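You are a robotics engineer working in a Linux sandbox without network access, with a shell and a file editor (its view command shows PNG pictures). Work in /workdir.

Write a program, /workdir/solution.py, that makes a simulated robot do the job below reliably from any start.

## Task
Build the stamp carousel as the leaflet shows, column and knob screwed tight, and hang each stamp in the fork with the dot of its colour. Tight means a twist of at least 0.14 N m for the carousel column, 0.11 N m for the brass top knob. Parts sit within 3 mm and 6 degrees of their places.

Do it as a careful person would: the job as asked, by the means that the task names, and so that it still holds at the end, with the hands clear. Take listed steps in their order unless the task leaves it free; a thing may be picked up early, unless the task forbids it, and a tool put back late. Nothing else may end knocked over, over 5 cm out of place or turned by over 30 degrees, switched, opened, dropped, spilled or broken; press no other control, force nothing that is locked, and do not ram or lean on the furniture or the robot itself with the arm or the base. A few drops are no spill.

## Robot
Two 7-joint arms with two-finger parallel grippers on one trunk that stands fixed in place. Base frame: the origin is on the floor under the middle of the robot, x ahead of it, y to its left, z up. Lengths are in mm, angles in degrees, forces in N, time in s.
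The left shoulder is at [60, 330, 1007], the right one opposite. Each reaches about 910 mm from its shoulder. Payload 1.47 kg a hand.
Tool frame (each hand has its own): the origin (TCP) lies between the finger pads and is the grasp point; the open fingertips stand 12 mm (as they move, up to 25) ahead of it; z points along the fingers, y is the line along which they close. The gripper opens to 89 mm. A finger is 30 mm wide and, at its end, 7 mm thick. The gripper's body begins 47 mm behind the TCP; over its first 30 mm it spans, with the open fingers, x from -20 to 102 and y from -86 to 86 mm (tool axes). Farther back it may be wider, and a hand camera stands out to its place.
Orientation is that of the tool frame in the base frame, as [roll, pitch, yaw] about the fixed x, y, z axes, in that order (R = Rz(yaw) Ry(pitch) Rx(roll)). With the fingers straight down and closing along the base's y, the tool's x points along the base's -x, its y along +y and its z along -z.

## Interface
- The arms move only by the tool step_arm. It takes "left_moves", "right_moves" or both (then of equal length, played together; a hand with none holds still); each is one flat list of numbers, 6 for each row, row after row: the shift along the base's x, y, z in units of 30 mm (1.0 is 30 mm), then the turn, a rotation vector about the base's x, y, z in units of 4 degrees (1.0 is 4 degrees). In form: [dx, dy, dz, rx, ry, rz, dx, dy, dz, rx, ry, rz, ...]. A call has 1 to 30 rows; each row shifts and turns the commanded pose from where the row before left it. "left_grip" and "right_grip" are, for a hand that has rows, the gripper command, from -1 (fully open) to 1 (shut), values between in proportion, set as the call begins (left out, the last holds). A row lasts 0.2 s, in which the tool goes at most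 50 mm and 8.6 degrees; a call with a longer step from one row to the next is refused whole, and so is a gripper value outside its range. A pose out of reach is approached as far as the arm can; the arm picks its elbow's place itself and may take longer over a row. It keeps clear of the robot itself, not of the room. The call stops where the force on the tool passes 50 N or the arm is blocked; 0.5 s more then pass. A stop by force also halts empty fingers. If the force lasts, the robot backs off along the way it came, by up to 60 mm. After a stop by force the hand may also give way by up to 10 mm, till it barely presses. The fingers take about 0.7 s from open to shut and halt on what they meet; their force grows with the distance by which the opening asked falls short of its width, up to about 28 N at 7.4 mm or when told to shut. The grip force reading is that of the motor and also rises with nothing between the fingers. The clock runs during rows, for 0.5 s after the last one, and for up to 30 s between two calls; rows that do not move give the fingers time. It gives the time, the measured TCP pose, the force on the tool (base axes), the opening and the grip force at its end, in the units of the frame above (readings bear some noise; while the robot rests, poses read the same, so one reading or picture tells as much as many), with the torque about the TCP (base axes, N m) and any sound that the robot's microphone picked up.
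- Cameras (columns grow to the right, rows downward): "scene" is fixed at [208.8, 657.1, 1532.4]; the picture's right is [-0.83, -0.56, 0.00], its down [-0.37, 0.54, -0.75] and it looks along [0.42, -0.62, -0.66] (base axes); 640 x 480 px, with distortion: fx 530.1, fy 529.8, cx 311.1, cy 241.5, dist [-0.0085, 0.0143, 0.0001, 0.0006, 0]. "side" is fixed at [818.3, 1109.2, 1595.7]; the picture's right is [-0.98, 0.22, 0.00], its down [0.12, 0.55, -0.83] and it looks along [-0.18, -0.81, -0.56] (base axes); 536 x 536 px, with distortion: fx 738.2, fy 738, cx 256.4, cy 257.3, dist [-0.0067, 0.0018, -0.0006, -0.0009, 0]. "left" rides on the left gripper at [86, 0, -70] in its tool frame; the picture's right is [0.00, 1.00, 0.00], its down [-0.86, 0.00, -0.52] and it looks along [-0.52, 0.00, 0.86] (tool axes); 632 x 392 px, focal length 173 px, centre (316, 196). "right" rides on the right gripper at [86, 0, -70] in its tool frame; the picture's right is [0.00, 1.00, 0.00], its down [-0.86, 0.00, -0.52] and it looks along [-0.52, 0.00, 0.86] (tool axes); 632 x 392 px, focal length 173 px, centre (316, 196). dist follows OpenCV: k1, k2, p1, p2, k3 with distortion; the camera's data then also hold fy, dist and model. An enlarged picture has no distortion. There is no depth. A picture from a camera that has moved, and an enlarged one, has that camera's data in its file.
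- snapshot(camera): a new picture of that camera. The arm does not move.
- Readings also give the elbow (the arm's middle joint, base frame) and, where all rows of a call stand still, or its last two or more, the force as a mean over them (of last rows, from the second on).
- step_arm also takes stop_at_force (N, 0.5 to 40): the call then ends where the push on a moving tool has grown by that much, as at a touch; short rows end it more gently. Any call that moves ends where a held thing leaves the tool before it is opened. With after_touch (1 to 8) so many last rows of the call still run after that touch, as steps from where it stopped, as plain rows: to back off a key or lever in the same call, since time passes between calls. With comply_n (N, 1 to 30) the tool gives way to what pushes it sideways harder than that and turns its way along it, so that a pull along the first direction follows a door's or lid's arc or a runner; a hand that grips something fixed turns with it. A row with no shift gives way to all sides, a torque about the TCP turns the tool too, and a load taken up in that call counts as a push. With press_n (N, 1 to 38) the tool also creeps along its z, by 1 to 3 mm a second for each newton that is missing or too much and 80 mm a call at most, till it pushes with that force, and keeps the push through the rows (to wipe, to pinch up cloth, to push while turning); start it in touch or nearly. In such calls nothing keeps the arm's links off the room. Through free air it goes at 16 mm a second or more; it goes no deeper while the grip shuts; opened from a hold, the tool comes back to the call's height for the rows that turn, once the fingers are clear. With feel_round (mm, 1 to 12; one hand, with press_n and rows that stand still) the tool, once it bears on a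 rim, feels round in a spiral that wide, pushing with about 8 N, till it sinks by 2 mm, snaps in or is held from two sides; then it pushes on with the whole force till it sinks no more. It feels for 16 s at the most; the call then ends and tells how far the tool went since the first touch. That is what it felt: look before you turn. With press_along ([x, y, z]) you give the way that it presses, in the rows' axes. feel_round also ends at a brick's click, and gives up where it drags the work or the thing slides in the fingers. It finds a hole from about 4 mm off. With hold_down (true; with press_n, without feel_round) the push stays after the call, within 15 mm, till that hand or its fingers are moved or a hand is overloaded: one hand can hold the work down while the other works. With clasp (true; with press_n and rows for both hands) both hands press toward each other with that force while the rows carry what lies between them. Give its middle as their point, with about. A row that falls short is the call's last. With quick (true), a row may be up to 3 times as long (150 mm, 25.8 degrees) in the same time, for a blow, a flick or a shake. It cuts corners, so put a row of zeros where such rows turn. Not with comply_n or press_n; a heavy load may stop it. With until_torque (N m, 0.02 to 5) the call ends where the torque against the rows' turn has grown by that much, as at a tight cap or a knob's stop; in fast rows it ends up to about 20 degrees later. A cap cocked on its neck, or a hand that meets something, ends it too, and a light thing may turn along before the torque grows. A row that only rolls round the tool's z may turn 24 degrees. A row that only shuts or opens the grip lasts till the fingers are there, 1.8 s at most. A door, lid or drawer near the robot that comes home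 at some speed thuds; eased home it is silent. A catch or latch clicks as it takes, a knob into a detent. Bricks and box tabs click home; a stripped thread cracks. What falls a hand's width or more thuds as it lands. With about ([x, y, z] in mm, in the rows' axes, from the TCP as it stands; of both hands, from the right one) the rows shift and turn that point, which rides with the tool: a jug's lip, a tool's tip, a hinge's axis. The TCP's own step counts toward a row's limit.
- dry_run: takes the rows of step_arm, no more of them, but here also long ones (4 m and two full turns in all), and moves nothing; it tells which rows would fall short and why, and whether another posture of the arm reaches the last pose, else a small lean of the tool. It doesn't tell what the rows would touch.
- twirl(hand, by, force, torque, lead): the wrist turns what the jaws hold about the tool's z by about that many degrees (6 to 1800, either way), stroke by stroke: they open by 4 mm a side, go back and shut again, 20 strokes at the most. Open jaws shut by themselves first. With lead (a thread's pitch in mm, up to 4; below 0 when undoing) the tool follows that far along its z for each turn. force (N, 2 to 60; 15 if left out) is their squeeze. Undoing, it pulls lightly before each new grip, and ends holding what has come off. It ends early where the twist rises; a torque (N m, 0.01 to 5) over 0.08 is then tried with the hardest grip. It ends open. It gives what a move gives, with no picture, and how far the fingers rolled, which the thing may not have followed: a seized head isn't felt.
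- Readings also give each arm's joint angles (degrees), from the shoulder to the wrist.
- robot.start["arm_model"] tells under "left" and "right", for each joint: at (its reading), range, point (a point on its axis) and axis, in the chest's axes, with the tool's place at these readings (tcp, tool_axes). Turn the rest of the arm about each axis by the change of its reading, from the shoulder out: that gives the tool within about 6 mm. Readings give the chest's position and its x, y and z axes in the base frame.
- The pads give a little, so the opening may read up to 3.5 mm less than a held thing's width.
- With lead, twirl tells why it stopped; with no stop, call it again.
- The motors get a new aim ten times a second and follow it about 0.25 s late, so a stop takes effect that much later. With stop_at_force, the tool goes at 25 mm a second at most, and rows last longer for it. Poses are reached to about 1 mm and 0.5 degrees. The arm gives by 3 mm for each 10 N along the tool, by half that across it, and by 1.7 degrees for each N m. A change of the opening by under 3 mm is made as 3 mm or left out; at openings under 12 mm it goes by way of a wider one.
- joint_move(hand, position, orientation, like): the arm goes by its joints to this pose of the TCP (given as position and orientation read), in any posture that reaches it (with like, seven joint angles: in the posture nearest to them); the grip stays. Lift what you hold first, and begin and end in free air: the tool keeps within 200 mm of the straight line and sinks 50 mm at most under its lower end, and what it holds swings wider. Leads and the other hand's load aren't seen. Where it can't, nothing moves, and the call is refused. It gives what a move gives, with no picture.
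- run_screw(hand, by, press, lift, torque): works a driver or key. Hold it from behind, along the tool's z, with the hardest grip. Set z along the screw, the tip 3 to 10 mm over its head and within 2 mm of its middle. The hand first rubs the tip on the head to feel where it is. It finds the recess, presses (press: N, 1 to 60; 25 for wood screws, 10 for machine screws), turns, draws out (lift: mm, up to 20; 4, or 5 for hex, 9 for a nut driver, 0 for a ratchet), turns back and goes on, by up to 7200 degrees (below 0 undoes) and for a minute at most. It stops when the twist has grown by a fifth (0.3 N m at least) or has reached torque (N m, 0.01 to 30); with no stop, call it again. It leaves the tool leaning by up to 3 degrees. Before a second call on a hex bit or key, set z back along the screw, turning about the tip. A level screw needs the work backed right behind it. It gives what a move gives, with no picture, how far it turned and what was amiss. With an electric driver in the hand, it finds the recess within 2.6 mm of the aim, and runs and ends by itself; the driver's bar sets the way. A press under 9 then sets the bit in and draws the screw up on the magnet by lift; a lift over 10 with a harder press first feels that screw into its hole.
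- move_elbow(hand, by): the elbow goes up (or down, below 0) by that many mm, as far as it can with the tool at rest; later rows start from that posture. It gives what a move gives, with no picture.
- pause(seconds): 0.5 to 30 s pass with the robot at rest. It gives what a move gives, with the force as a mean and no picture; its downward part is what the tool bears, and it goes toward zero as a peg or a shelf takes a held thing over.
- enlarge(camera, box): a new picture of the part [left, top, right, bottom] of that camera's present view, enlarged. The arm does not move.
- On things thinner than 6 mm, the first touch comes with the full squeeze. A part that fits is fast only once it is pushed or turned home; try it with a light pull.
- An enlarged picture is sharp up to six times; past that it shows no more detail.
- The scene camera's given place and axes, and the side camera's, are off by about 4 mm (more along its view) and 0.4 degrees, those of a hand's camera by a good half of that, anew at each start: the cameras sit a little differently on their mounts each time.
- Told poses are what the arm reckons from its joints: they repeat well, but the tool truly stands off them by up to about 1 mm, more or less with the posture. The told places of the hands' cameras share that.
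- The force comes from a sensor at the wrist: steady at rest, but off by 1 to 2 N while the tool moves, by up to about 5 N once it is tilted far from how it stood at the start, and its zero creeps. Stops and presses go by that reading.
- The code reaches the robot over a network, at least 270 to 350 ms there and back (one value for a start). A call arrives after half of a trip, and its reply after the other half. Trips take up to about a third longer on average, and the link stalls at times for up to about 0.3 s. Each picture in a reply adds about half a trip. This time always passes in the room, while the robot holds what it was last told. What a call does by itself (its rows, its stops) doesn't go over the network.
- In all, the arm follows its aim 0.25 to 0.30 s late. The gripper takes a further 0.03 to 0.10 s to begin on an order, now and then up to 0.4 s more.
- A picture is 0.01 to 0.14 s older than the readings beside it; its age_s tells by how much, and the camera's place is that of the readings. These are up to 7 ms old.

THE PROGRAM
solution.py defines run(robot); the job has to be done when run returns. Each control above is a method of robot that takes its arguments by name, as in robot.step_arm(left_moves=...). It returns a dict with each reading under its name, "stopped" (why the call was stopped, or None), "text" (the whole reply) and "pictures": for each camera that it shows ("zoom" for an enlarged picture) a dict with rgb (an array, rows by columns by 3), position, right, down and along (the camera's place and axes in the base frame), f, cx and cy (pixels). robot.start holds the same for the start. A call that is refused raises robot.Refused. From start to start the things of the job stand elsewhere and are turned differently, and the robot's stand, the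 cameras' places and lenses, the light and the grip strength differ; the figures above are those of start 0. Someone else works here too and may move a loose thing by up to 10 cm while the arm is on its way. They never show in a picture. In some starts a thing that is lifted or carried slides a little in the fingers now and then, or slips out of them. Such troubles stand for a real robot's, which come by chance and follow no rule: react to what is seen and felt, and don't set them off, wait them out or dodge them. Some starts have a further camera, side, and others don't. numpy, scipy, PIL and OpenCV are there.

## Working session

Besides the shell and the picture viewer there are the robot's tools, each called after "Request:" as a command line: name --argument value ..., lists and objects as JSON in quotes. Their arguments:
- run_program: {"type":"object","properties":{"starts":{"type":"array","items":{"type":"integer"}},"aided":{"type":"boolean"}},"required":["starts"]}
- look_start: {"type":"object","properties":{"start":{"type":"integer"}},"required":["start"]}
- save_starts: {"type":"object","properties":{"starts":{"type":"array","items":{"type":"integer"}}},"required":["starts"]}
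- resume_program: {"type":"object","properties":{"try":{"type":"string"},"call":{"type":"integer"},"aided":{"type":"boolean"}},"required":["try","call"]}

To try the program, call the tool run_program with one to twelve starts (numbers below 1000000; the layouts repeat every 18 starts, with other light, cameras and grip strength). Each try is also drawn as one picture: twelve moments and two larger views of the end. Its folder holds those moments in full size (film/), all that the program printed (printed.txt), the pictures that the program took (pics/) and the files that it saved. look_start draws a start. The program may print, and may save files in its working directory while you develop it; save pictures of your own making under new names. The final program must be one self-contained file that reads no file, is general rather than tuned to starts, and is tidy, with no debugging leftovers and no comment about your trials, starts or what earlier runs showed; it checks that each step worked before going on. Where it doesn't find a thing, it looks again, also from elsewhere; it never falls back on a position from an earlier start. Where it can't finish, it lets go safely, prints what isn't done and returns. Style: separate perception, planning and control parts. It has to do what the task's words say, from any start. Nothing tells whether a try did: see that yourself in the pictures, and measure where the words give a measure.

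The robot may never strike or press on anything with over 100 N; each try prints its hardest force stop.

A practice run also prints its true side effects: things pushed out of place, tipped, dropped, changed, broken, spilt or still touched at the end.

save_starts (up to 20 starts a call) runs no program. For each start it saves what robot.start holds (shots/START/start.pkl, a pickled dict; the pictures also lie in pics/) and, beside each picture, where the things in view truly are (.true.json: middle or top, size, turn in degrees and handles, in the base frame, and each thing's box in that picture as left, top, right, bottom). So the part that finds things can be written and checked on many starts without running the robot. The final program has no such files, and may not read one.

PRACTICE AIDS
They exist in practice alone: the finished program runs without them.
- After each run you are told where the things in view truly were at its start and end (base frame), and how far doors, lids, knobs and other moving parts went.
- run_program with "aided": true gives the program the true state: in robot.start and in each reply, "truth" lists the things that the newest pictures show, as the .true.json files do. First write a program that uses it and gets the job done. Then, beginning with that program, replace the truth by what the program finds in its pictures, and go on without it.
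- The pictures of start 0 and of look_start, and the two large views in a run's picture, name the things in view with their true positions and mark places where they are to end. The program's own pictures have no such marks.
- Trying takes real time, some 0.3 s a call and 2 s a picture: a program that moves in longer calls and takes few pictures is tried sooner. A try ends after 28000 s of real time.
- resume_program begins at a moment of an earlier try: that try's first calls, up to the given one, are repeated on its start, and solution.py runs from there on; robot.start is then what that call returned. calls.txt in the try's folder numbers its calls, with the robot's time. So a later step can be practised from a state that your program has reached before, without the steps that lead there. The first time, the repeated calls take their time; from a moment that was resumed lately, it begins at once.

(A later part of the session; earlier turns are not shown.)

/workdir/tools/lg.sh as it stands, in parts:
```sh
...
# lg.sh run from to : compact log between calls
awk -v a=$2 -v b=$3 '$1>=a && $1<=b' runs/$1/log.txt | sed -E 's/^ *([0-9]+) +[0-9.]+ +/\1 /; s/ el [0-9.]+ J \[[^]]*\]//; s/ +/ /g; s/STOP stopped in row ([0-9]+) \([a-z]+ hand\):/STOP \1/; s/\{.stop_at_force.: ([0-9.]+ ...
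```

Request:
run_program --starts '[0,1,2,3,4,5,6,7,8,9,10,11]' --aided true

```text
start 0: the program ran to its end; ended at 1090 s after 356 calls; force stops 0; side effects: none; picture: runs/015_start0/film.png
truly, at the start (base frame, mm): iron carousel foot middle [675.0, 92.0, 819.0], turned 159.0 degrees; carousel wheel middle [571.0, 346.0, 811.0], turned -111.0 degrees; red office stamp middle [589.0, -125.0, 837.0], turned -68.0 degrees; yellow office stamp middle [521.0, 45.0, 837.0], turned 61.0 degrees; green office stamp middle [586.0, -257.0, 837.0], turned 92.0 degrees; blue office stamp middle [708.0, -124.0, 837.0], turned -100.0 degrees; purple office stamp middle [733.0, -284.0, 837.0], turned 148.0 degrees; black office stamp middle [790.0, -194.0, 837.0], turned -102.0 degrees; carousel column middle [729.0, 321.0, 869.0], turned 5.0 degrees; brass top knob middle [761.0, 393.0, 813.0], turned 35.0 degrees
truly, at the end (base frame, mm): iron carousel foot middle [674.0, 92.0, 819.0], turned 159.0 degrees; carousel wheel middle [675.0, 93.0, 940.0], turned 167.0 degrees; red office stamp middle [687.0, 151.0, 918.0], turned 167.0 degrees; yellow office stamp middle [634.0, 131.0, 916.0], turned -133.0 degrees; green office stamp middle [620.0, 77.0, 916.0], turned -74.0 degrees; blue office stamp middle [661.0, 37.0, 916.0], turned -12.0 degrees; purple office stamp middle [716.0, 55.0, 916.0], turned 51.0 degrees; black office stamp middle [729.0, 109.0, 916.0], turned 107.0 degrees; carousel column middle [674.0, 92.0, 894.0], turned -4.0 degrees; brass top knob middle [674.0, 92.0, 966.0], turned 23.0 degrees
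truly, parts that move: top tissue drawer slides from 0 (shut) to 336 (open) mm: 0 at the start, 0 to 0 on the way, 0 at the end; third tissue drawer slides from 0 (shut) to 336 (open) mm: 0 at the start, 0 to 0 on the way, 0 at the end; top card drawer slides from 0 (shut) to 336 (open) mm: 0 at the start, 0 to 0 on the way, 0 at the end; third card drawer slides from 0 (shut) to 336 (open) mm: 0 at the start, 0 to 0 on the way, 0 at the end
The carousel is built.
CHECK red [ 3.8  2.  -0.6  5. ]
end t=1089 calls=353 cpu=38

start 1: the program ran to its end; ended at 1057 s after 346 calls; force stops 0; side effects: none; picture: runs/015_start1/film.png
truly, at the start (base frame, mm): iron carousel foot middle [564.0, 144.0, 819.0], turned 4.0 degrees; carousel wheel middle [544.0, 399.0, 811.0], turned 3.0 degrees; red office stamp middle [717.0, -266.0, 837.0], turned -61.0 degrees; yellow office stamp middle [586.0, -14.0, 837.0], turned -32.0 degrees; green office stamp middle [654.0, -170.0, 837.0], turned 91.0 degrees; blue office stamp middle [509.0, -265.0, 837.0], turned -53.0 degrees; purple office stamp middle [565.0, -79.0, 837.0], turned -97.0 degrees; black office stamp middle [475.0, -63.0, 837.0], turned -99.0 degrees; carousel column middle [700.0, 287.0, 869.0], turned -37.0 degrees; brass top knob middle [465.0, 159.0, 813.0], turned -12.0 degrees
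truly, at the end (base frame, mm): iron carousel foot middle [565.0, 144.0, 819.0], turned 4.0 degrees; carousel wheel middle [564.0, 144.0, 940.0], turned -135.0 degrees; red office stamp middle [523.0, 184.0, 916.0], turned -135.0 degrees; yellow office stamp middle [509.0, 129.0, 916.0], turned -75.0 degrees; green office stamp middle [549.0, 90.0, 916.0], turned -15.0 degrees; blue office stamp middle [605.0, 105.0, 916.0], turned 44.0 degrees; purple office stamp middle [618.0, 158.0, 916.0], turned 102.0 degrees; black office stamp middle [578.0, 200.0, 916.0], turned 166.0 degrees; carousel column middle [565.0, 144.0, 894.0], turned -50.0 degrees; brass top knob middle [565.0, 144.0, 966.0], turned -28.0 degrees
truly, parts that move: top tissue drawer slides from 0 (shut) to 336 (open) mm: 0 at the start, 0 to 0 on the way, 0 at the end; top card drawer slides from 0 (shut) to 336 (open) mm: 0 at the start, 0 to 0 on the way, 0 at the end; third tissue drawer slides from 0 (shut) to 336 (open) mm: 0 at the start, 0 to 0 on the way, 0 at the end; third card drawer slides from 0 (shut) to 336 (open) mm: 0 at the start, 0 to 0 on the way, 0 at the end
The carousel is built.
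CHECK ok
end t=1056 calls=343 cpu=33

start 2: the program ran to its end; ended at 1021 s after 348 calls; force stops 0; side effects: none; picture: runs/015_start2/film.png
truly, at the start (base frame, mm): iron carousel foot middle [675.0, -134.0, 819.0], turned 20.0 degrees; carousel wheel middle [645.0, 46.0, 811.0], turned -97.0 degrees; red office stamp middle [700.0, -414.0, 837.0], turned 88.0 degrees; yellow office stamp middle [656.0, -276.0, 837.0], turned 103.0 degrees; green office stamp middle [728.0, -305.0, 837.0], turned 15.0 degrees; blue office stamp middle [556.0, -230.0, 837.0], turned 102.0 degrees; purple office stamp middle [609.0, -394.0, 837.0], turned -97.0 degrees; black office stamp middle [762.0, -408.0, 837.0], turned 86.0 degrees; carousel column middle [765.0, 55.0, 869.0], turned -32.0 degrees; brass top knob middle [695.0, 166.0, 813.0], turned -161.0 degrees
truly, at the end (base frame, mm): iron carousel foot middle [675.0, -134.0, 819.0], turned 20.0 degrees; carousel wheel middle [675.0, -134.0, 940.0], turned 164.0 degrees; red office stamp middle [691.0, -79.0, 916.0], turned 165.0 degrees; yellow office stamp middle [636.0, -93.0, 916.0], turned -136.0 degrees; green office stamp middle [620.0, -147.0, 916.0], turned -75.0 degrees; blue office stamp middle [660.0, -188.0, 916.0], turned -16.0 degrees; purple office stamp middle [713.0, -175.0, 916.0], turned 44.0 degrees; black office stamp middle [729.0, -120.0, 916.0], turned 104.0 degrees; carousel column middle [675.0, -134.0, 894.0], turned -62.0 degrees; brass top knob middle [675.0, -134.0, 965.0], turned 171.0 degrees
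truly, parts that move: top tissue drawer slides from 0 (shut) to 336 (open) mm: 0 at the start, 0 to 0 on the way, 0 at the end; top card drawer slides from 0 (shut) to 336 (open) mm: 0 at the start, 0 to 0 on the way, 0 at the end; third tissue drawer slides from 0 (shut) to 336 (open) mm: 0 at the start, 0 to 0 on the way, 0 at the end; third card drawer slides from 0 (shut) to 336 (open) mm: 0 at the start, 0 to 0 on the way, 0 at the end
The carousel is built.
CHECK ok
end t=1019 calls=345 cpu=34

start 3: the program ran to its end; ended at 1050 s after 355 calls; force stops 0; side effects: none; picture: runs/015_start3/film.png
truly, at the start (base frame, mm): iron carousel foot middle [635.0, 9.0, 819.0], turned -103.0 degrees; carousel wheel middle [521.0, 196.0, 811.0], turned -94.0 degrees; red office stamp middle [501.0, -100.0, 837.0], turned 30.0 degrees; yellow office stamp middle [552.0, -230.0, 837.0], turned -14.0 degrees; green office stamp middle [647.0, -271.0, 837.0], turned -20.0 degrees; blue office stamp middle [740.0, -239.0, 837.0], turned 115.0 degrees; purple office stamp middle [469.0, 45.0, 837.0], turned 125.0 degrees; black office stamp middle [639.0, -119.0, 837.0], turned -118.0 degrees; carousel column middle [675.0, 300.0, 869.0], turned 31.0 degrees; brass top knob middle [579.0, 311.0, 813.0], turned -70.0 degrees
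truly, at the end (base frame, mm): iron carousel foot middle [634.0, 9.0, 819.0], turned -104.0 degrees; carousel wheel middle [634.0, 10.0, 940.0], turned -104.0 degrees; red office stamp middle [579.0, 23.0, 916.0], turned -103.0 degrees; yellow office stamp middle [596.0, -30.0, 916.0], turned -45.0 degrees; green office stamp middle [651.0, -44.0, 916.0], turned 15.0 degrees; blue office stamp middle [690.0, -4.0, 916.0], turned 66.0 degrees; purple office stamp middle [673.0, 50.0, 916.0], turned 136.0 degrees; black office stamp middle [619.0, 63.0, 916.0], turned -164.0 degrees; carousel column middle [634.0, 9.0, 894.0], turned 4.0 degrees; brass top knob middle [634.0, 9.0, 966.0], turned -99.0 degrees
truly, parts that move: top tissue drawer slides from 0 (shut) to 336 (open) mm: 0 at the start, 0 to 0 on the way, 0 at the end; third tissue drawer slides from 0 (shut) to 336 (open) mm: 0 at the start, 0 to 0 on the way, 0 at the end; top card drawer slides from 0 (shut) to 336 (open) mm: 0 at the start, 0 to 0 on the way, 0 at the end; third card drawer slides from 0 (shut) to 336 (open) mm: 0 at the start, 0 to 0 on the way, 0 at the end
Trouble: the yellow stamp slipped out of the fingers
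The carousel is built.
CHECK yellow [-2.1  0.  -0.7  0. ] blue [  0.9   0.  -10.9   0. ]
end t=1048 calls=352 cpu=35

start 4: the program ran to its end; ended at 1311 s after 439 calls; force stops 0; side effects: none; picture: runs/015_start4/film.png
truly, at the start (base frame, mm): iron carousel foot middle [518.0, 159.0, 819.0], turned 121.0 degrees; carousel wheel middle [470.0, 353.0, 811.0], turned -1.0 degrees; red office stamp middle [568.0, -129.0, 837.0], turned 140.0 degrees; yellow office stamp middle [626.0, -33.0, 837.0], turned -90.0 degrees; green office stamp middle [436.0, -83.0, 837.0], turned -120.0 degrees; blue office stamp middle [725.0, -192.0, 837.0], turned -54.0 degrees; purple office stamp middle [421.0, -213.0, 837.0], turned 175.0 degrees; black office stamp middle [393.0, 113.0, 837.0], turned 106.0 degrees; carousel column middle [729.0, 373.0, 869.0], turned -27.0 degrees; brass top knob middle [624.0, 286.0, 813.0], turned -22.0 degrees
truly, at the end (base frame, mm): iron carousel foot middle [518.0, 160.0, 819.0], turned 121.0 degrees; carousel wheel middle [518.0, 160.0, 940.0], turned 76.0 degrees; red office stamp middle [573.0, 146.0, 916.0], turned 76.0 degrees; yellow office stamp middle [556.0, 201.0, 916.0], turned 136.0 degrees; green office stamp middle [502.0, 215.0, 916.0], turned -165.0 degrees; blue office stamp middle [462.0, 173.0, 916.0], turned -105.0 degrees; purple office stamp middle [477.0, 118.0, 916.0], turned -44.0 degrees; black office stamp middle [533.0, 104.0, 916.0], turned 18.0 degrees; carousel column middle [518.0, 160.0, 894.0], turned -149.0 degrees; brass top knob middle [518.0, 160.0, 965.0], turned 22.0 degrees
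truly, parts that move: top tissue drawer slides from 0 (shut) to 336 (open) mm: 0 at the start, 0 to 0 on the way, 0 at the end; top card drawer slides from 0 (shut) to 336 (open) mm: 0 at the start, 0 to 0 on the way, 0 at the end; third card drawer slides from 0 (shut) to 336 (open) mm: 0 at the start, 0 to 0 on the way, 0 at the end; third tissue drawer slides from 0 (shut) to 336 (open) mm: 0 at the start, 0 to 0 on the way, 0 at the end
Trouble: the blue stamp slipped out of the fingers
Trouble: the blue stamp slipped out of the fingers
Trouble: there is no free way for the right hand
Trouble: the blue stamp slipped out of the fingers
The carousel is built.
CHECK purple [2.1 0.  0.3 0. ]
end t=1309 calls=436 cpu=48

start 5: the program ran to its end; ended at 980 s after 333 calls; force stops 0; side effects: none; picture: runs/015_start5/film.png
truly, at the start (base frame, mm): iron carousel foot middle [621.0, -10.0, 819.0], turned -95.0 degrees; carousel wheel middle [578.0, 172.0, 811.0], turned 89.0 degrees; red office stamp middle [561.0, -188.0, 837.0], turned 28.0 degrees; yellow office stamp middle [652.0, -177.0, 837.0], turned -145.0 degrees; green office stamp middle [632.0, -342.0, 837.0], turned -3.0 degrees; blue office stamp middle [468.0, 69.0, 837.0], turned 102.0 degrees; purple office stamp middle [523.0, -245.0, 837.0], turned 137.0 degrees; black office stamp middle [539.0, -313.0, 837.0], turned 58.0 degrees; carousel column middle [683.0, 173.0, 869.0], turned -14.0 degrees; brass top knob middle [801.0, 284.0, 813.0], turned 83.0 degrees
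truly, at the end (base frame, mm): iron carousel foot middle [621.0, -10.0, 819.0], turned -95.0 degrees; carousel wheel middle [621.0, -10.0, 940.0], turned 150.0 degrees; red office stamp middle [649.0, 37.0, 916.0], turned 150.0 degrees; yellow office stamp middle [593.0, 39.0, 916.0], turned -150.0 degrees; green office stamp middle [564.0, -11.0, 916.0], turned -91.0 degrees; blue office stamp middle [592.0, -60.0, 916.0], turned -30.0 degrees; purple office stamp middle [649.0, -59.0, 916.0], turned 31.0 degrees; black office stamp middle [677.0, -10.0, 916.0], turned -88.0 degrees; carousel column middle [621.0, -10.0, 894.0], turned 2.0 degrees; brass top knob middle [621.0, -10.0, 966.0], turned 8.0 degrees
truly, parts that move: top tissue drawer slides from 0 (shut) to 336 (open) mm: 0 at the start, 0 to 0 on the way, 0 at the end; third tissue drawer slides from 0 (shut) to 336 (open) mm: 0 at the start, 0 to 0 on the way, 0 at the end; top card drawer slides from 0 (shut) to 336 (open) mm: 0 at the start, 0 to 0 on the way, 0 at the end; third card drawer slides from 0 (shut) to 336 (open) mm: 0 at the start, 0 to 0 on the way, 0 at the end
The carousel is built.
CHECK black [  -0.6    0.  -178.     0. ]
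end t=979 calls=330 cpu=34

start 6: the program ran to its end; ended at 1089 s after 367 calls; force stops 0; side effects: none; picture: runs/015_start6/film.png
truly, at the start (base frame, mm): iron carousel foot middle [625.0, 26.0, 819.0], turned -94.0 degrees; carousel wheel middle [604.0, 302.0, 811.0], turned 163.0 degrees; red office stamp middle [605.0, -168.0, 837.0], turned -104.0 degrees; yellow office stamp middle [584.0, 162.0, 837.0], turned -176.0 degrees; green office stamp middle [704.0, -167.0, 837.0], turned -118.0 degrees; blue office stamp middle [673.0, -262.0, 837.0], turned -172.0 degrees; purple office stamp middle [604.0, -242.0, 837.0], turned 117.0 degrees; black office stamp middle [528.0, -91.0, 837.0], turned -120.0 degrees; carousel column middle [734.0, 259.0, 869.0], turned 4.0 degrees; brass top knob middle [629.0, -96.0, 813.0], turned -117.0 degrees
truly, at the end (base frame, mm): iron carousel foot middle [625.0, 26.0, 819.0], turned -94.0 degrees; carousel wheel middle [625.0, 26.0, 940.0], turned -164.0 degrees; red office stamp middle [610.0, 80.0, 916.0], turned -164.0 degrees; yellow office stamp middle [569.0, 39.0, 916.0], turned -103.0 degrees; green office stamp middle [586.0, -17.0, 916.0], turned -45.0 degrees; blue office stamp middle [642.0, -30.0, 916.0], turned 16.0 degrees; purple office stamp middle [680.0, 12.0, 916.0], turned 75.0 degrees; black office stamp middle [664.0, 66.0, 916.0], turned 136.0 degrees; carousel column middle [625.0, 26.0, 894.0], turned -22.0 degrees; brass top knob middle [625.0, 26.0, 966.0], turned 21.0 degrees
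truly, parts that move: top tissue drawer slides from 0 (shut) to 336 (open) mm: 0 at the start, 0 to 0 on the way, 0 at the end; top card drawer slides from 0 (shut) to 336 (open) mm: 0 at the start, 0 to 0 on the way, 0 at the end; third tissue drawer slides from 0 (shut) to 336 (open) mm: 0 at the start, 0 to 0 on the way, 0 at the end; third card drawer slides from 0 (shut) to 336 (open) mm: 0 at the start, 0 to 0 on the way, 0 at the end
The carousel is built.
CHECK ok
end t=1087 calls=364 cpu=34

start 7: the program ran to its end; ended at 1083 s after 360 calls; force stops 0; side effects: none; picture: runs/015_start7/film.png
truly, at the start (base frame, mm): iron carousel foot middle [504.0, 158.0, 819.0], turned 178.0 degrees; carousel wheel middle [482.0, 366.0, 811.0], turned 135.0 degrees; red office stamp middle [609.0, -173.0, 837.0], turned -96.0 degrees; yellow office stamp middle [431.0, -73.0, 837.0], turned -159.0 degrees; green office stamp middle [496.0, -193.0, 837.0], turned -129.0 degrees; blue office stamp middle [503.0, 25.0, 837.0], turned 75.0 degrees; purple office stamp middle [549.0, -119.0, 837.0], turned 152.0 degrees; black office stamp middle [679.0, -76.0, 837.0], turned -155.0 degrees; carousel column middle [639.0, 351.0, 869.0], turned -4.0 degrees; brass top knob middle [627.0, -1.0, 813.0], turned 131.0 degrees; stamp carousel leaflet middle [770.0, 186.0, 933.0], turned -89.0 degrees
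truly, at the end (base frame, mm): iron carousel foot middle [504.0, 158.0, 819.0], turned 178.0 degrees; carousel wheel middle [504.0, 158.0, 940.0], turned 16.0 degrees; red office stamp middle [520.0, 102.0, 916.0], turned 16.0 degrees; yellow office stamp middle [559.0, 145.0, 916.0], turned 75.0 degrees; green office stamp middle [544.0, 198.0, 916.0], turned 135.0 degrees; blue office stamp middle [488.0, 212.0, 916.0], turned -164.0 degrees; purple office stamp middle [448.0, 171.0, 916.0], turned -105.0 degrees; black office stamp middle [464.0, 116.0, 916.0], turned 135.0 degrees; carousel column middle [504.0, 158.0, 894.0], turned -64.0 degrees; brass top knob middle [504.0, 158.0, 966.0], turned -152.0 degrees
truly, parts that move: top tissue drawer slides from 0 (shut) to 336 (open) mm: 0 at the start, 0 to 0 on the way, 0 at the end; top card drawer slides from 0 (shut) to 336 (open) mm: 0 at the start, 0 to 0 on the way, 0 at the end; third card drawer slides from 0 (shut) to 336 (open) mm: 0 at the start, 0 to 0 on the way, 0 at the end; third tissue drawer slides from 0 (shut) to 336 (open) mm: 0 at the start, 0 to 0 on the way, 0 at the end
Trouble: the black stamp slipped out of the fingers
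The carousel is built.
CHECK black [  1.4   0.  178.6   0. ]
end t=1082 calls=357 cpu=35

start 8: the program ran to its end; ended at 482 s after 159 calls; force stops 0; side effects: none; picture: runs/015_start8/film.png
truly, at the start (base frame, mm): iron carousel foot middle [524.0, 93.0, 819.0], turned -77.0 degrees; carousel wheel middle [569.0, 287.0, 811.0], turned 85.0 degrees; red office stamp middle [486.0, -77.0, 837.0], turned 170.0 degrees; yellow office stamp middle [702.0, -259.0, 837.0], turned -145.0 degrees; green office stamp middle [577.0, -253.0, 837.0], turned 170.0 degrees; blue office stamp middle [543.0, -33.0, 837.0], turned 73.0 degrees; purple office stamp middle [673.0, -90.0, 837.0], turned -166.0 degrees; black office stamp middle [564.0, -180.0, 837.0], turned -38.0 degrees; carousel column middle [693.0, 168.0, 869.0], turned 24.0 degrees; brass top knob middle [714.0, 275.0, 813.0], turned -41.0 degrees
truly, at the end (base frame, mm): iron carousel foot middle [524.0, 93.0, 819.0], turned -77.0 degrees; carousel wheel middle [524.0, 93.0, 940.0], turned 165.0 degrees; red office stamp middle [486.0, -77.0, 837.0], turned 170.0 degrees; yellow office stamp middle [702.0, -259.0, 837.0], turned -145.0 degrees; green office stamp middle [577.0, -253.0, 837.0], turned 170.0 degrees; blue office stamp middle [661.0, 159.0, 837.0], turned 90.0 degrees; purple office stamp middle [673.0, -90.0, 837.0], turned -166.0 degrees; black office stamp middle [564.0, -180.0, 837.0], turned -38.0 degrees; carousel column middle [524.0, 93.0, 894.0], turned 39.0 degrees; brass top knob middle [787.0, 259.0, 813.0], turned -40.0 degrees
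truly, parts that move: top tissue drawer slides from 0 (shut) to 336 (open) mm: 0 at the start, 0 to 0 on the way, 0 at the end; top card drawer slides from 0 (shut) to 336 (open) mm: 0 at the start, 0 to 0 on the way, 0 at the end; third tissue drawer slides from 0 (shut) to 336 (open) mm: 0 at the start, 0 to 0 on the way, 0 at the end; third card drawer slides from 0 (shut) to 336 (open) mm: 0 at the start, 0 to 0 on the way, 0 at the end
Trouble: the grip on the knob failed
Trouble: no grasp can bring the knob to its place
Trouble: no grasp can bring the knob to its place
Trouble: no grasp can bring the knob to its place
Trouble: no grasp can bring the knob to its place
Trouble: no grasp can bring the knob to its place
Trouble: no grasp can bring the knob to its place
Not done: screw the knob on, hang the red stamp, hang the yellow stamp, hang the green stamp, hang the blue stamp, hang the purple stamp, hang the black stamp
CHECK knob [263. 166.  -6.] red [ 117.6  -79.  -177.4    0. ] yellow [ 337.8  -79.  -171.8    0. ] green [293.4 -79.  161.3   0. ] blue [ 95.5 -79.  -25.7   0. ] purple [179.4 -79.  154.8   0. ] black [219.3 -79.  -46.3   0. ]
end t=480 calls=156 cpu=43

start 9: the program ran to its end; ended at 1785 s after 654 calls; force stops 0; side effects: wj stamp purple on the floor; picture: runs/015_start9/film.png
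truly, at the start (base frame, mm): iron carousel foot middle [523.0, -110.0, 819.0], turned -173.0 degrees; carousel wheel middle [547.0, 148.0, 811.0], turned 121.0 degrees; red office stamp middle [571.0, -336.0, 837.0], turned 77.0 degrees; yellow office stamp middle [684.0, -329.0, 837.0], turned -120.0 degrees; green office stamp middle [624.0, -272.0, 837.0], turned -4.0 degrees; blue office stamp middle [639.0, -73.0, 837.0], turned 178.0 degrees; purple office stamp middle [494.0, -257.0, 837.0], turned 130.0 degrees; black office stamp middle [520.0, -393.0, 837.0], turned -169.0 degrees; carousel column middle [686.0, 193.0, 869.0], turned 11.0 degrees; brass top knob middle [740.0, 229.0, 813.0], turned 106.0 degrees
truly, at the end (base frame, mm): iron carousel foot middle [523.0, -110.0, 819.0], turned -173.0 degrees; carousel wheel middle [523.0, -110.0, 940.0], turned -121.0 degrees; red office stamp middle [475.0, -80.0, 916.0], turned -122.0 degrees; yellow office stamp middle [473.0, -137.0, 916.0], turned -70.0 degrees; green office stamp middle [522.0, -168.0, 916.0], turned 0.0 degrees; blue office stamp middle [571.0, -139.0, 916.0], turned 62.0 degrees; purple office stamp middle [229.0, -367.0, 12.0], turned -129.0 degrees; black office stamp middle [521.0, -246.0, 837.0], turned -170.0 degrees; carousel column middle [523.0, -110.0, 894.0], turned -43.0 degrees; brass top knob middle [523.0, -110.0, 966.0], turned 75.0 degrees
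truly, parts that move: top tissue drawer slides from 0 (shut) to 336 (open) mm: 0 at the start, 0 to 0 on the way, 0 at the end; top card drawer slides from 0 (shut) to 336 (open) mm: 0 at the start, 0 to 0 on the way, 0 at the end; third tissue drawer slides from 0 (shut) to 336 (open) mm: 0 at the start, 0 to 0 on the way, 0 at the end; third card drawer slides from 0 (shut) to 336 (open) mm: 0 at the start, 0 to 0 on the way, 0 at the end
Trouble: the purple stamp slipped out of the fingers
Trouble: the purple stamp was not found
Trouble: the purple stamp was not found
Trouble: the black stamp slipped out of the fingers
Trouble: the black stamp's label can't be seen
Trouble: the black stamp's label can't be seen
Trouble: the purple stamp was not found
Trouble: the purple stamp was not found
Trouble: the purple stamp was not found
Trouble: the black stamp's label can't be seen
Trouble: the black stamp's label can't be seen
Trouble: the black stamp's label can't be seen
Trouble: the purple stamp was not found
Trouble: the purple stamp was not found
Trouble: the purple stamp was not found
Trouble: the black stamp's label can't be seen
Trouble: the black stamp's label can't be seen
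Trouble: the black stamp's label can't be seen
Trouble: the purple stamp was not found
Trouble: the purple stamp was not found
Trouble: the purple stamp was not found
Trouble: the black stamp's label can't be seen
Trouble: the black stamp's label can't be seen
Trouble: the black stamp's label can't be seen
Not done: hang the purple stamp, hang the black stamp
CHECK yellow [ 0.2  0.  -8.4  0. ] purple [ 333.9 -904.   -80.2   89. ] black [  79.4  -79.  -169.2    0. ]
end t=1784 calls=651 cpu=153

start 10: the program ran to its end; ended at 1100 s after 367 calls; force stops 0; side effects: wj stamp black on the floor; picture: runs/015_start10/film.png
truly, at the start (base frame, mm): iron carousel foot middle [525.0, -22.0, 819.0], turned -9.0 degrees; carousel wheel middle [561.0, 170.0, 811.0], turned -84.0 degrees; red office stamp middle [496.0, -234.0, 837.0], turned -22.0 degrees; yellow office stamp middle [749.0, -276.0, 837.0], turned -66.0 degrees; green office stamp middle [578.0, -224.0, 837.0], turned 81.0 degrees; blue office stamp middle [626.0, -161.0, 837.0], turned 117.0 degrees; purple office stamp middle [544.0, -160.0, 837.0], turned 2.0 degrees; black office stamp middle [485.0, -347.0, 837.0], turned -173.0 degrees; carousel column middle [683.0, 208.0, 869.0], turned -4.0 degrees; brass top knob middle [431.0, 150.0, 813.0], turned 175.0 degrees
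truly, at the end (base frame, mm): iron carousel foot middle [524.0, -22.0, 819.0], turned -9.0 degrees; carousel wheel middle [525.0, -21.0, 940.0], turned -106.0 degrees; red office stamp middle [470.0, -5.0, 916.0], turned -105.0 degrees; yellow office stamp middle [483.0, -61.0, 916.0], turned -46.0 degrees; green office stamp middle [539.0, -75.0, 916.0], turned 13.0 degrees; blue office stamp middle [578.0, -36.0, 916.0], turned 74.0 degrees; purple office stamp middle [565.0, 18.0, 916.0], turned 135.0 degrees; black office stamp middle [421.0, -85.0, 12.0], turned 133.0 degrees; carousel column middle [524.0, -22.0, 894.0], turned -62.0 degrees; brass top knob middle [524.0, -22.0, 965.0], turned 178.0 degrees
truly, parts that move: top tissue drawer slides from 0 (shut) to 336 (open) mm: 0 at the start, 0 to 0 on the way, 0 at the end; top card drawer slides from 0 (shut) to 336 (open) mm: 0 at the start, 0 to 0 on the way, 0 at the end; third tissue drawer slides from 0 (shut) to 336 (open) mm: 0 at the start, 0 to 0 on the way, 0 at the end; third card drawer slides from 0 (shut) to 336 (open) mm: 0 at the start, 0 to 0 on the way, 0 at the end
Trouble: the wheel slipped out of the fingers
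Trouble: the black stamp slipped out of the fingers
Trouble: the black stamp's label can't be seen
Trouble: the black stamp's label can't be seen
Trouble: the black stamp's label can't be seen
Trouble: the black stamp's label can't be seen
Trouble: the black stamp's label can't be seen
Trouble: the black stamp's label can't be seen
Trouble: the black stamp's label can't be seen
Trouble: the black stamp's label can't be seen
Trouble: the black stamp's label can't be seen
Trouble: the black stamp's label can't be seen
Trouble: the black stamp's label can't be seen
Not done: hang the black stamp
CHECK black [  64.1 -904.  -168.5   89. ]
end t=1098 calls=364 cpu=102

start 11: the program ran to its end; ended at 1113 s after 373 calls; force stops 0; side effects: none; picture: runs/015_start11/film.png
truly, at the start (base frame, mm): iron carousel foot middle [587.0, 6.0, 819.0], turned -1.0 degrees; carousel wheel middle [548.0, 190.0, 811.0], turned 8.0 degrees; red office stamp middle [603.0, -205.0, 837.0], turned -86.0 degrees; yellow office stamp middle [595.0, -365.0, 837.0], turned 53.0 degrees; green office stamp middle [527.0, -220.0, 837.0], turned 71.0 degrees; blue office stamp middle [480.0, -86.0, 837.0], turned -90.0 degrees; purple office stamp middle [604.0, -97.0, 837.0], turned 47.0 degrees; black office stamp middle [654.0, -347.0, 837.0], turned -3.0 degrees; carousel column middle [805.0, 199.0, 869.0], turned 3.0 degrees; brass top knob middle [680.0, 105.0, 813.0], turned -24.0 degrees
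truly, at the end (base frame, mm): iron carousel foot middle [587.0, 6.0, 819.0], turned -1.0 degrees; carousel wheel middle [587.0, 6.0, 940.0], turned -88.0 degrees; red office stamp middle [529.0, 4.0, 916.0], turned -88.0 degrees; yellow office stamp middle [560.0, -43.0, 916.0], turned -30.0 degrees; green office stamp middle [616.0, -42.0, 916.0], turned 31.0 degrees; blue office stamp middle [643.0, 8.0, 916.0], turned 90.0 degrees; purple office stamp middle [613.0, 56.0, 916.0], turned 152.0 degrees; black office stamp middle [556.0, 54.0, 916.0], turned -149.0 degrees; carousel column middle [587.0, 6.0, 894.0], turned 20.0 degrees; brass top knob middle [587.0, 6.0, 966.0], turned -53.0 degrees
truly, parts that move: top tissue drawer slides from 0 (shut) to 336 (open) mm: 0 at the start, 0 to 0 on the way, 0 at the end; top card drawer slides from 0 (shut) to 336 (open) mm: 0 at the start, 0 to 0 on the way, 0 at the end; third tissue drawer slides from 0 (shut) to 336 (open) mm: 0 at the start, 0 to 0 on the way, 0 at the end; third card drawer slides from 0 (shut) to 336 (open) mm: 0 at the start, 0 to 0 on the way, 0 at the end
The carousel is built.
CHECK ok
end t=1112 calls=370 cpu=37
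```

```bash
cd /workdir && for i in 3 4 7 9 10; do echo "== $i"; grep -n -B7 "slipped" runs/015_start$i/log.txt | sed -E 's/^[0-9]+[-:] *([0-9]+) +[0-9.]+ +/\1 /; s/ el [0-9.]+ J \[[^]]*\]//; s/ +/ /g; s/STOP stopped in row ([0-9]+) \([a-z]+ hand\):/STOP \1/; s/\{.stop_at_force.: ([0-9.]+)\}/f\1/; s/step_ //' | cut -c1-150 | grep -v "infingers"; done
```

```text
== 3
202 . r 1 {'right_grip': 1.0} [ 552. -229.3 881.9 76. -0.1] F [ 0. -0.6 0.4] tw 0.000 w 24.0 
203 . r 6 [ 552.1 -228.9 906.6 76. -0.1] F [ 0.3 -0.4 0.4] tw 0.000 w 24.0 
204 load yellow stamp d [ 0. -0.01 1.55] rot [-0. 0. -0.3] end [ 0. -0.01 1.55] w 24.0 ERR [ 0.3 0.72 -1.65] yaw 0.3 tilt 1
204 < pick True 
204 < fetch [595. -31.5 879. ] -44.9/0.0 
205 . r 12 [564.4 -64.6 971.4 45.3 -0.3] F [ 0. -0.3 0.2] tw -0.010 w 0.0 ('heard', 'thud') STOP 10 the held thing left the tool
205 PRINT Trouble: the yellow stamp slipped out of the fingers
== 4
250 . r 1 {'right_grip': 1.0} [ 725.4 -192. 881.9 20.4 -0.1] F [ 0.4 -0.2 0.6] tw 0.010 w 23.6 
251 . r 6 [ 725.1 -192.3 906.6 20.4 -0.1] F [0.3 0.1 0.3] tw 0.020 w 23.6 
252 load blue stamp d [0. 0.01 1.86] rot [-0. -0. -0.18] end [0. 0.01 1.86] w 23.6 ERR [-0.93 -0.41 -2.06] yaw -0.5 tilt 1
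252 < pick True 
252 < fetch [462.1 172.5 879. ] -103.9/0.0 
253 . r 27 [492.1 -61.3 972.3 3.1 0.1] F [0.4 0. 1. ] tw 0.020 w 0.0 ('heard', 'thud') STOP 14 the held thing left the tool
253 PRINT Trouble: the blue stamp slipped out of the fingers
--
273 . r 1 {'right_grip': 1.0} [ 563.7 -179. 829.5 108.5 54.9] F [0.4 0. 0.1] tw 0.001 w 23.9 
274 . r 6 [ 564. -179.8 854.4 108.5 54.8] F [ 0.4 0.3 -0.2] tw -0.008 w 23.9 
275 load blue stamp d [ 0.54 -0. -0.38] rot [-0. 0. 0.] end [ 0.54 -0. -0.38] w 23.9 ERR [-0.77 0.96 1.07] yaw -179.2 tilt 99
275 < pick True 
275 > set_down [ 545.8 -103.7 797. ] -90.0/0.0
276 . r 22 [ 552.9 -121.6 926.5 96.9 -7.2] F [ 0.4 -0.1 0.7] tw 0.026 w 0.0 STOP 13 the held thing left the tool
276 PRINT Trouble: the blue stamp slipped out of the fingers
--
351 . l 1 {'left_grip': 1.0} [506.7 -30.6 828.6 -87.1 -0.2] F [0.3 0. 0.2] tw 0.020 w 23.6 
352 . l 6 [506.7 -30.3 853.7 -87.1 -0.2] F [ 0.2 -0.2 -0.2] tw 0.040 w 23.6 
353 load blue stamp d [0. 0. 1.06] rot [-0. 0. 0.] end [0. 0. 1.06] w 23.6 ERR [-0.81 -1.88 -1.71] yaw -0.1 tilt 89
353 < pick True 
353 > set_down [ 424.6 -270.6 810.2] -150.0/88.4
354 . l 14 [479.9 -72.9 885.8 -80.7 -0.2] F [ 0.3 -0.3 0.5] tw 0.040 w 0.0 STOP 4 the held thing left the tool
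354 PRINT Trouble: the blue stamp slipped out of the fingers
== 7
298 . r 1 {'right_grip': 1.0} [680. -76.2 882.3 -20.4 -0.1] F [ 0.1 -0.4 0. ] tw -0.020 w 24.0 
299 . r 6 [679.4 -76.5 907.7 -20.4 -0.1] F [ 0. 0.1 -0.5] tw -0.020 w 24.0 
300 load black stamp d [ 0. -0. 1.19] rot [-0. 0. -0.3] end [ 0. -0. 1.19] w 24.0 ERR [ 1.63 0.41 -1.79] yaw -0.1 tilt 0
300 < pick True 
300 < fetch [464.5 117.4 879. ] -44.7/0.0 
301 . r 22 [565.5 -0.1 972.3 30.6 0.1] F [ 0.2 0.1 -0.3] tw -0.030 w 0.0 ('heard', 'thud') STOP 11 the held thing left the tool
301 PRINT Trouble: the black stamp slipped out of the fingers
== 9
286 . r 1 {'right_grip': 1.0} [ 494.7 -258. 882.6 24.3 0.1] F [ 0.4 -0.2 -0.3] tw -0.010 w 23.7 
287 . r 6 [ 494.6 -257.9 907.7 24.3 0.1] F [ 0.7 -0.3 -0.7] tw -0.000 w 23.7 
288 load purple stamp d [-0. -0.01 1.51] rot [ 0. 0. -0.47] end [ 0. -0.01 1.51] w 23.7 ERR [ 0.76 -0.02 -1.52] yaw -0.2 tilt 1
288 < pick True 
288 < fetch [572.2 -83. 879. ] 119.0/0.0 
289 . r 23 [ 494.7 -257.7 990.5 24.3 0.2] F [ 1. -0.4 -1.1] tw -0.010 w 0.0 STOP 4 the held thing left the tool
289 PRINT Trouble: the purple stamp slipped out of the fingers
--
363 . r 1 {'right_grip': 1.0} [ 520.3 -392.1 882.1 70. 0. ] F [ 0.9 -0.6 0. ] tw -0.010 w 23.7 
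364 . r 6 [ 520. -392.6 906.7 70. 0. ] F [ 0.9 -0.4 -0.3] tw 0.000 w 23.7 
365 load black stamp d [ 0. -0. 1.6] rot [-0. 0. -0.67] end [ 0. -0. 1.6] w 23.7 ERR [-0.04 1.29 -1.9 ] yaw -0.3 tilt 0
365 < pick True 
365 < fetch [523.7 -53.5 879. ] 179.0/0.0 
366 . r 28 [ 522. -206.1 1093.5 64.5 -0.2] F [ 1.2 0.1 -0.1] tw -0.000 w 0.0 ('heard', 'thud') STOP 15 the held thing left the tool
366 PRINT Trouble: the black stamp slipped out of the fingers
== 10
99 . l 6 [560.9 169.2 856. -24.3 -0.3] F [-0.4 0. -1.8] tw -0.000 w 24.0 
100 load wheel d [0. 0. 0.38] rot [0.05 0.01 7.76] end [ 0.01 -0.02 0.38] w 24.0 ERR [-0.28 -0.72 0.12] yaw -0.2 tilt 0
100 < pick True 
100 < fetch [524.6 -21.2 930. ] -0.0/0.0 
100 > thread_on wheel [524.6 -21.2 930. ] -0.0/0.0 0.00
101 . l 17 [560.5 169.6 942.4 -24.3 -0.3] F [-0.5 0.6 -0.8] tw 0.000 w 0.0 STOP 5 the held thing left the tool
101 PRINT Trouble: the wheel slipped out of the fingers
--
314 . r 1 {'right_grip': 1.0} [ 486.8 -344.6 882.2 66. 0. ] F [-1.4 0.5 -0.5] tw -0.000 w 23.5 
315 . r 6 [ 486.8 -345. 907.2 66. 0. ] F [-1.5 0.4 -0.9] tw -0.010 w 23.5 
316 load black stamp d [-0. 0. 0.98] rot [ 0. -0. -1.34] end [-0. -0. 0.98] w 23.5 ERR [ 1.49 2.39 -0.98] yaw 0.4 tilt 1
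316 < pick True 
316 < fetch [510.7 34.7 879. ] -165.9/0.0 
317 . r 30 [ 495. -91.4 1093.1 70.1 -0.1] F [-1.7 0.2 -0.3] tw 0.011 w 0.0 ('heard', 'thud') STOP 17 the held thing left the tool
317 PRINT Trouble: the black stamp slipped out of the fingers
```

View /workdir/runs/015_start10/film.png

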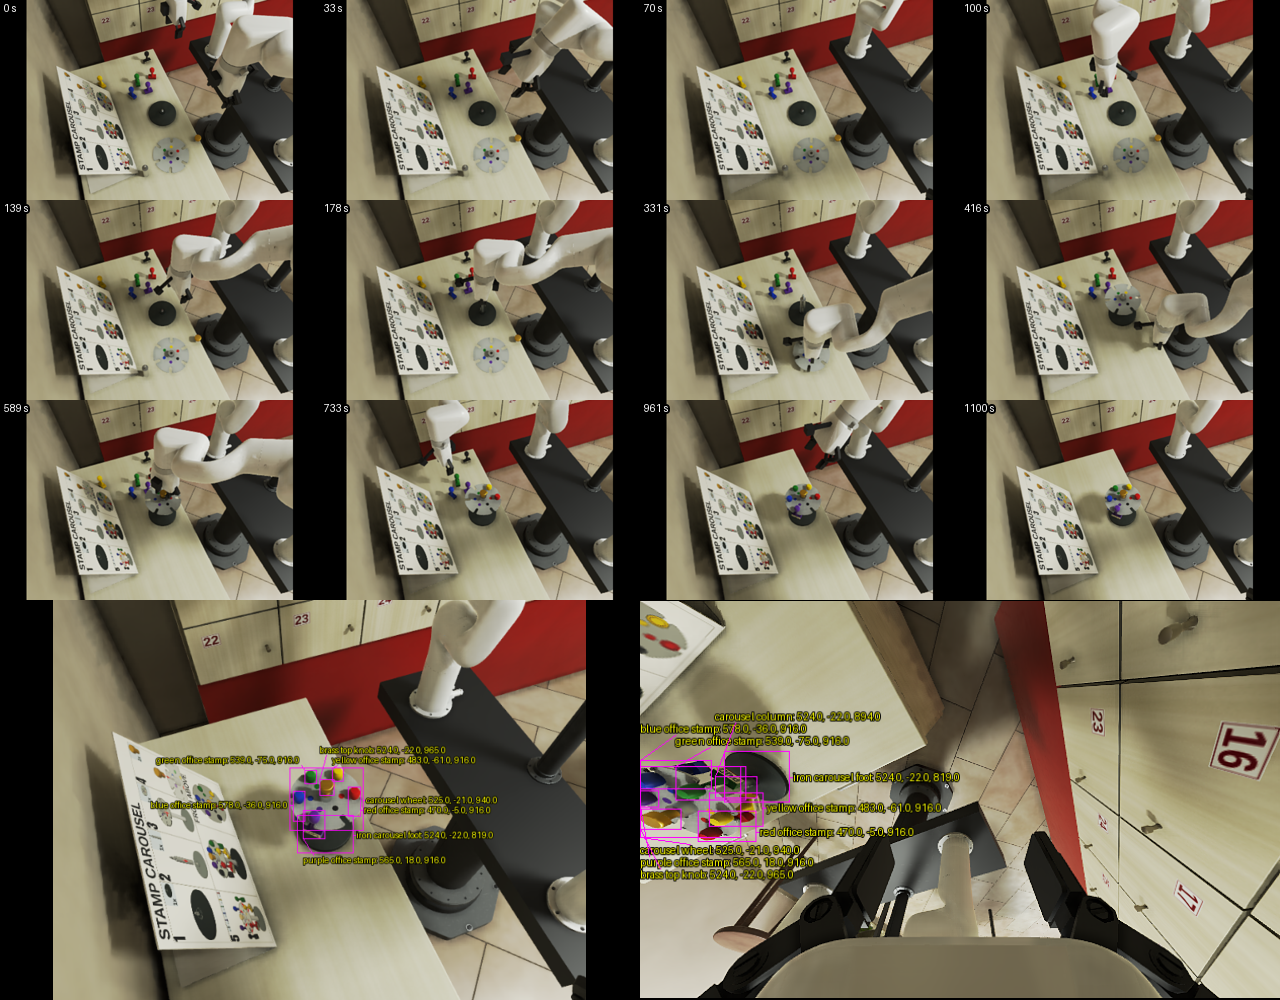

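```bash
cd /workdir
f(){ awk "/> slide_in $2/,/< review/" runs/015_start$1/log.txt | sed -E 's/^ *([0-9]+) +[0-9.]+ +/\1 /; s/ el [0-9.]+ J \[[^]]*\]//; s/ +/ /g; s/STOP stopped in row ([0-9]+) \([a-z]+ hand\):/STOP \1/; s/\{.stop_at_force.: ([0-9.]+)\}/f\1/; s/step_ //' | grep -E "seen $2|load $2|infingers|near $2|near wheel|f2\.[05]|> pick" | cut -c1-140; }; echo s0; f 0 red; echo s3; f 3 blue; echo s9; f 9 yellow; echo s5; f 5 black
```

```text
s0
148 seen red stamp 0.77 [ 588.1 -124.9 800. ] -67.6/0.0 ERR [-0.92 0.14 0. ] yaw 0.4 tilt 0
153 near wheel 0.94 d [ 0.23 -0.15 0. ] ERR [2.25 0.29 0.5 ] yaw 0.5 tilt 0
153 > pick red stamp T(left to [-90. 10.] lean 0 [690. 147. 879.])True 
157 seen red stamp 0.81 [ 591.4 -124.2 800. ] -67.1/0.0 ERR [2.39 0.78 0. ] yaw 0.9 tilt 0
163 infingers 0.83 before ERR [ 2.52 0.64 -0.59] yaw 1.1 tilt 0
163 load red stamp d [ 0.02 0. -0.11] rot [-0.1 -0. 0.59] end [ 0.02 -0. -0.11] w 23.6 ERR [ 2.87 0.64 -0.29] yaw 0.4 tilt 0
166 infingers 0.67 before ERR [ 1.17 -0.87 0.01] yaw -0.3 tilt 1
166 load red stamp d [ 0.01 0. -0.03] rot [ 0.03 0. -0.15] end [ 0. 0. -0.03] w 23.6 ERR [ 1.18 -1.61 0.14] yaw -0.2 tilt 1
168 . l 19 f2.5 [690. 148.8 974.2 -89.3 10.2] F [0.1 0. 0.3] tw 0.006 w 23.6 
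169 . l 18 f2.0 [690.1 149.1 963.5 -89.3 10.2] F [ 0.2 -0.1 1.3] tw -0.003 w 23.6 STOP 15 touch
176 near wheel 0.94 d [-0.22 0.27 0. ] ERR [2.03 0.57 0.5 ] yaw 0.3 tilt 0
176 near red stamp 0.76 d [0.65 2.18 0. ] ERR [ 2.07 -0.51 -2. ] yaw 0.3 tilt 5
s3
275 near wheel 0.94 d [0.22 0.11 0. ] ERR [ 1.22 -0.76 0.5 ] yaw -0.2 tilt 0
275 > pick blue stamp T(right to [16. 20.] lean 0 [690. -5. 879.])True 
279 seen blue stamp 0.69 [ 740.3 -238.5 800. ] 116.2/0.0 ERR [0.35 0.52 0. ] yaw 1.2 tilt 0
285 infingers 0.61 before ERR [ 0.5 -0.51 0.01] yaw 2.7 tilt 1
285 load blue stamp d [-0.6 0. 1.64] rot [ 1.95 -0.01 -5.36] end [-0.59 0. 1.64] w 23.6 ERR [ 0.55 0.51 -1.74] yaw 8.4 tilt 1
287 infingers 0.60 before ERR [ 1. -1.47 -2.08] yaw 8.1 tilt 1
287 load blue stamp d [ 0.01 0. -0.02] rot [ 0.4 0. -1.08] end [ 0.01 -0. -0.02] w 23.6 ERR [ 1.09 -0.96 -2.41] yaw 9.3 tilt 1
289 . r 19 f2.5 [688. -4.8 976.1 8.7 20.2] F [-0.3 -0.3 0.4] tw 0.003 w 23.6 
290 . r 18 f2.0 [687.9 -4.6 963.2 8.8 20.1] F [-0.4 -0.2 1.4] tw 0.013 w 23.6 STOP 18 touch
297 near wheel 0.94 d [-0.27 -0.14 0. ] ERR [ 0.96 -0.9 0.5 ] yaw 0.3 tilt 0
297 near blue stamp 0.85 d [0.63 0.14 0. ] ERR [ 0.58 -0.16 0. ] yaw 10.3 tilt 0
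s9
199 near wheel 0.95 d [-0.1 -0.13 0. ] ERR [-0.24 -0.85 0.5 ] yaw -0.2 tilt 0
199 > pick yellow stamp T(right to [29. 0.] lean 0 [ 473. -138. 879.])True 
203 seen yellow stamp 0.75 [ 684.1 -329.4 800. ] 60.5/0.0 ERR [ 0.13 -0.39 0. ] yaw -179.5 tilt 0
209 infingers 0.56 before ERR [-0.51 -0.04 -0.03] yaw 0.5 tilt 0
209 load yellow stamp d [-0. -0. 1.7] rot [ 0. 0. -0.58] end [-0. -0. 1.7] w 23.9 ERR [ 0.18 -0.21 -1.8 ] yaw 1.1 tilt 0
211 infingers 0.60 before ERR [-0.07 0.76 -1.98] yaw 0.4 tilt 0
211 load yellow stamp d [-0. 0. -0.36] rot [ 0. -0. 0.53] end [-0. 0. -0.36] w 23.9 ERR [ 0.56 0.86 -1.64] yaw -0.0 tilt 0
213 . r 19 f2.5 [ 472.2 -137.4 972.4 29. 0. ] F [0.9 0.2 0. ] tw -0.001 w 23.7 
214 . r 18 f2.0 [ 472.6 -137.4 959.8 29. 0. ] F [0.8 0.3 0.8] tw -0.011 w 23.7 STOP 18 touch
221 near wheel 0.94 d [0.3 0.29 0. ] ERR [ 0.06 -0.55 0.5 ] yaw 0.2 tilt 0
221 near yellow stamp 0.75 d [-1.31 -0.07 0. ] ERR [-0.64 -0.27 0. ] yaw 8.2 tilt 0
s5
299 seen black stamp 0.56 [ 539.4 -313.3 800. ] 58.2/0.0 ERR [ 0.43 -0.32 0. ] yaw 0.2 tilt 0
301 seen black stamp 0.54 [ 539.3 -313.2 800. ] 58.2/0.0 ERR [ 0.35 -0.19 0. ] yaw 0.2 tilt 0
305 near wheel 0.94 d [-0.04 -0.26 0. ] ERR [-0.31 -0.36 0.5 ] yaw -0.0 tilt 0
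305 > pick black stamp T(right to [-15. 30.] lean 0 [677. -10. 879.])True 
310 seen black stamp 0.65 [ 538.3 -312.3 800. ] 58.5/0.0 ERR [-0.74 0.74 0. ] yaw 0.5 tilt 0
316 infingers 0.68 before ERR [-0.17 0.13 -0.73] yaw -179.5 tilt 0
316 load black stamp d [-0.58 0. 1.01] rot [-1.2 0. 2.1] end [-0.58 -0. 1.01] w 23.6 ERR [ 0.13 0.69 -1.97] yaw 178.1 tilt 0
319 infingers 0.54 before ERR [-1.17 0.76 -1.71] yaw 178.0 tilt 1
319 load black stamp d [-0.55 -0. 0.96] rot [-0.27 -0. 0.47] end [-0.55 -0. 0.95] w 23.6 ERR [-0.3 0.88 -2.85] yaw 177.5 tilt 1
321 . r 19 f2.5 [671.4 -8. 975.7 -12.1 30. ] F [-0.1 0.9 -0.3] tw -0.022 w 23.6 
322 . r 18 f2.0 [671.4 -8.1 963.2 -12.1 30. ] F [0.2 0.8 0.6] tw -0.026 w 23.6 STOP 17 touch
329 near wheel 0.94 d [-0.09 0.39 0. ] ERR [-0.4 0.03 0.5 ] yaw 0.0 tilt 0
329 near black stamp 0.72 d [-1.16 0.38 0. ] ERR [-0.96 0.43 0. ] yaw 178.0 tilt 0
```

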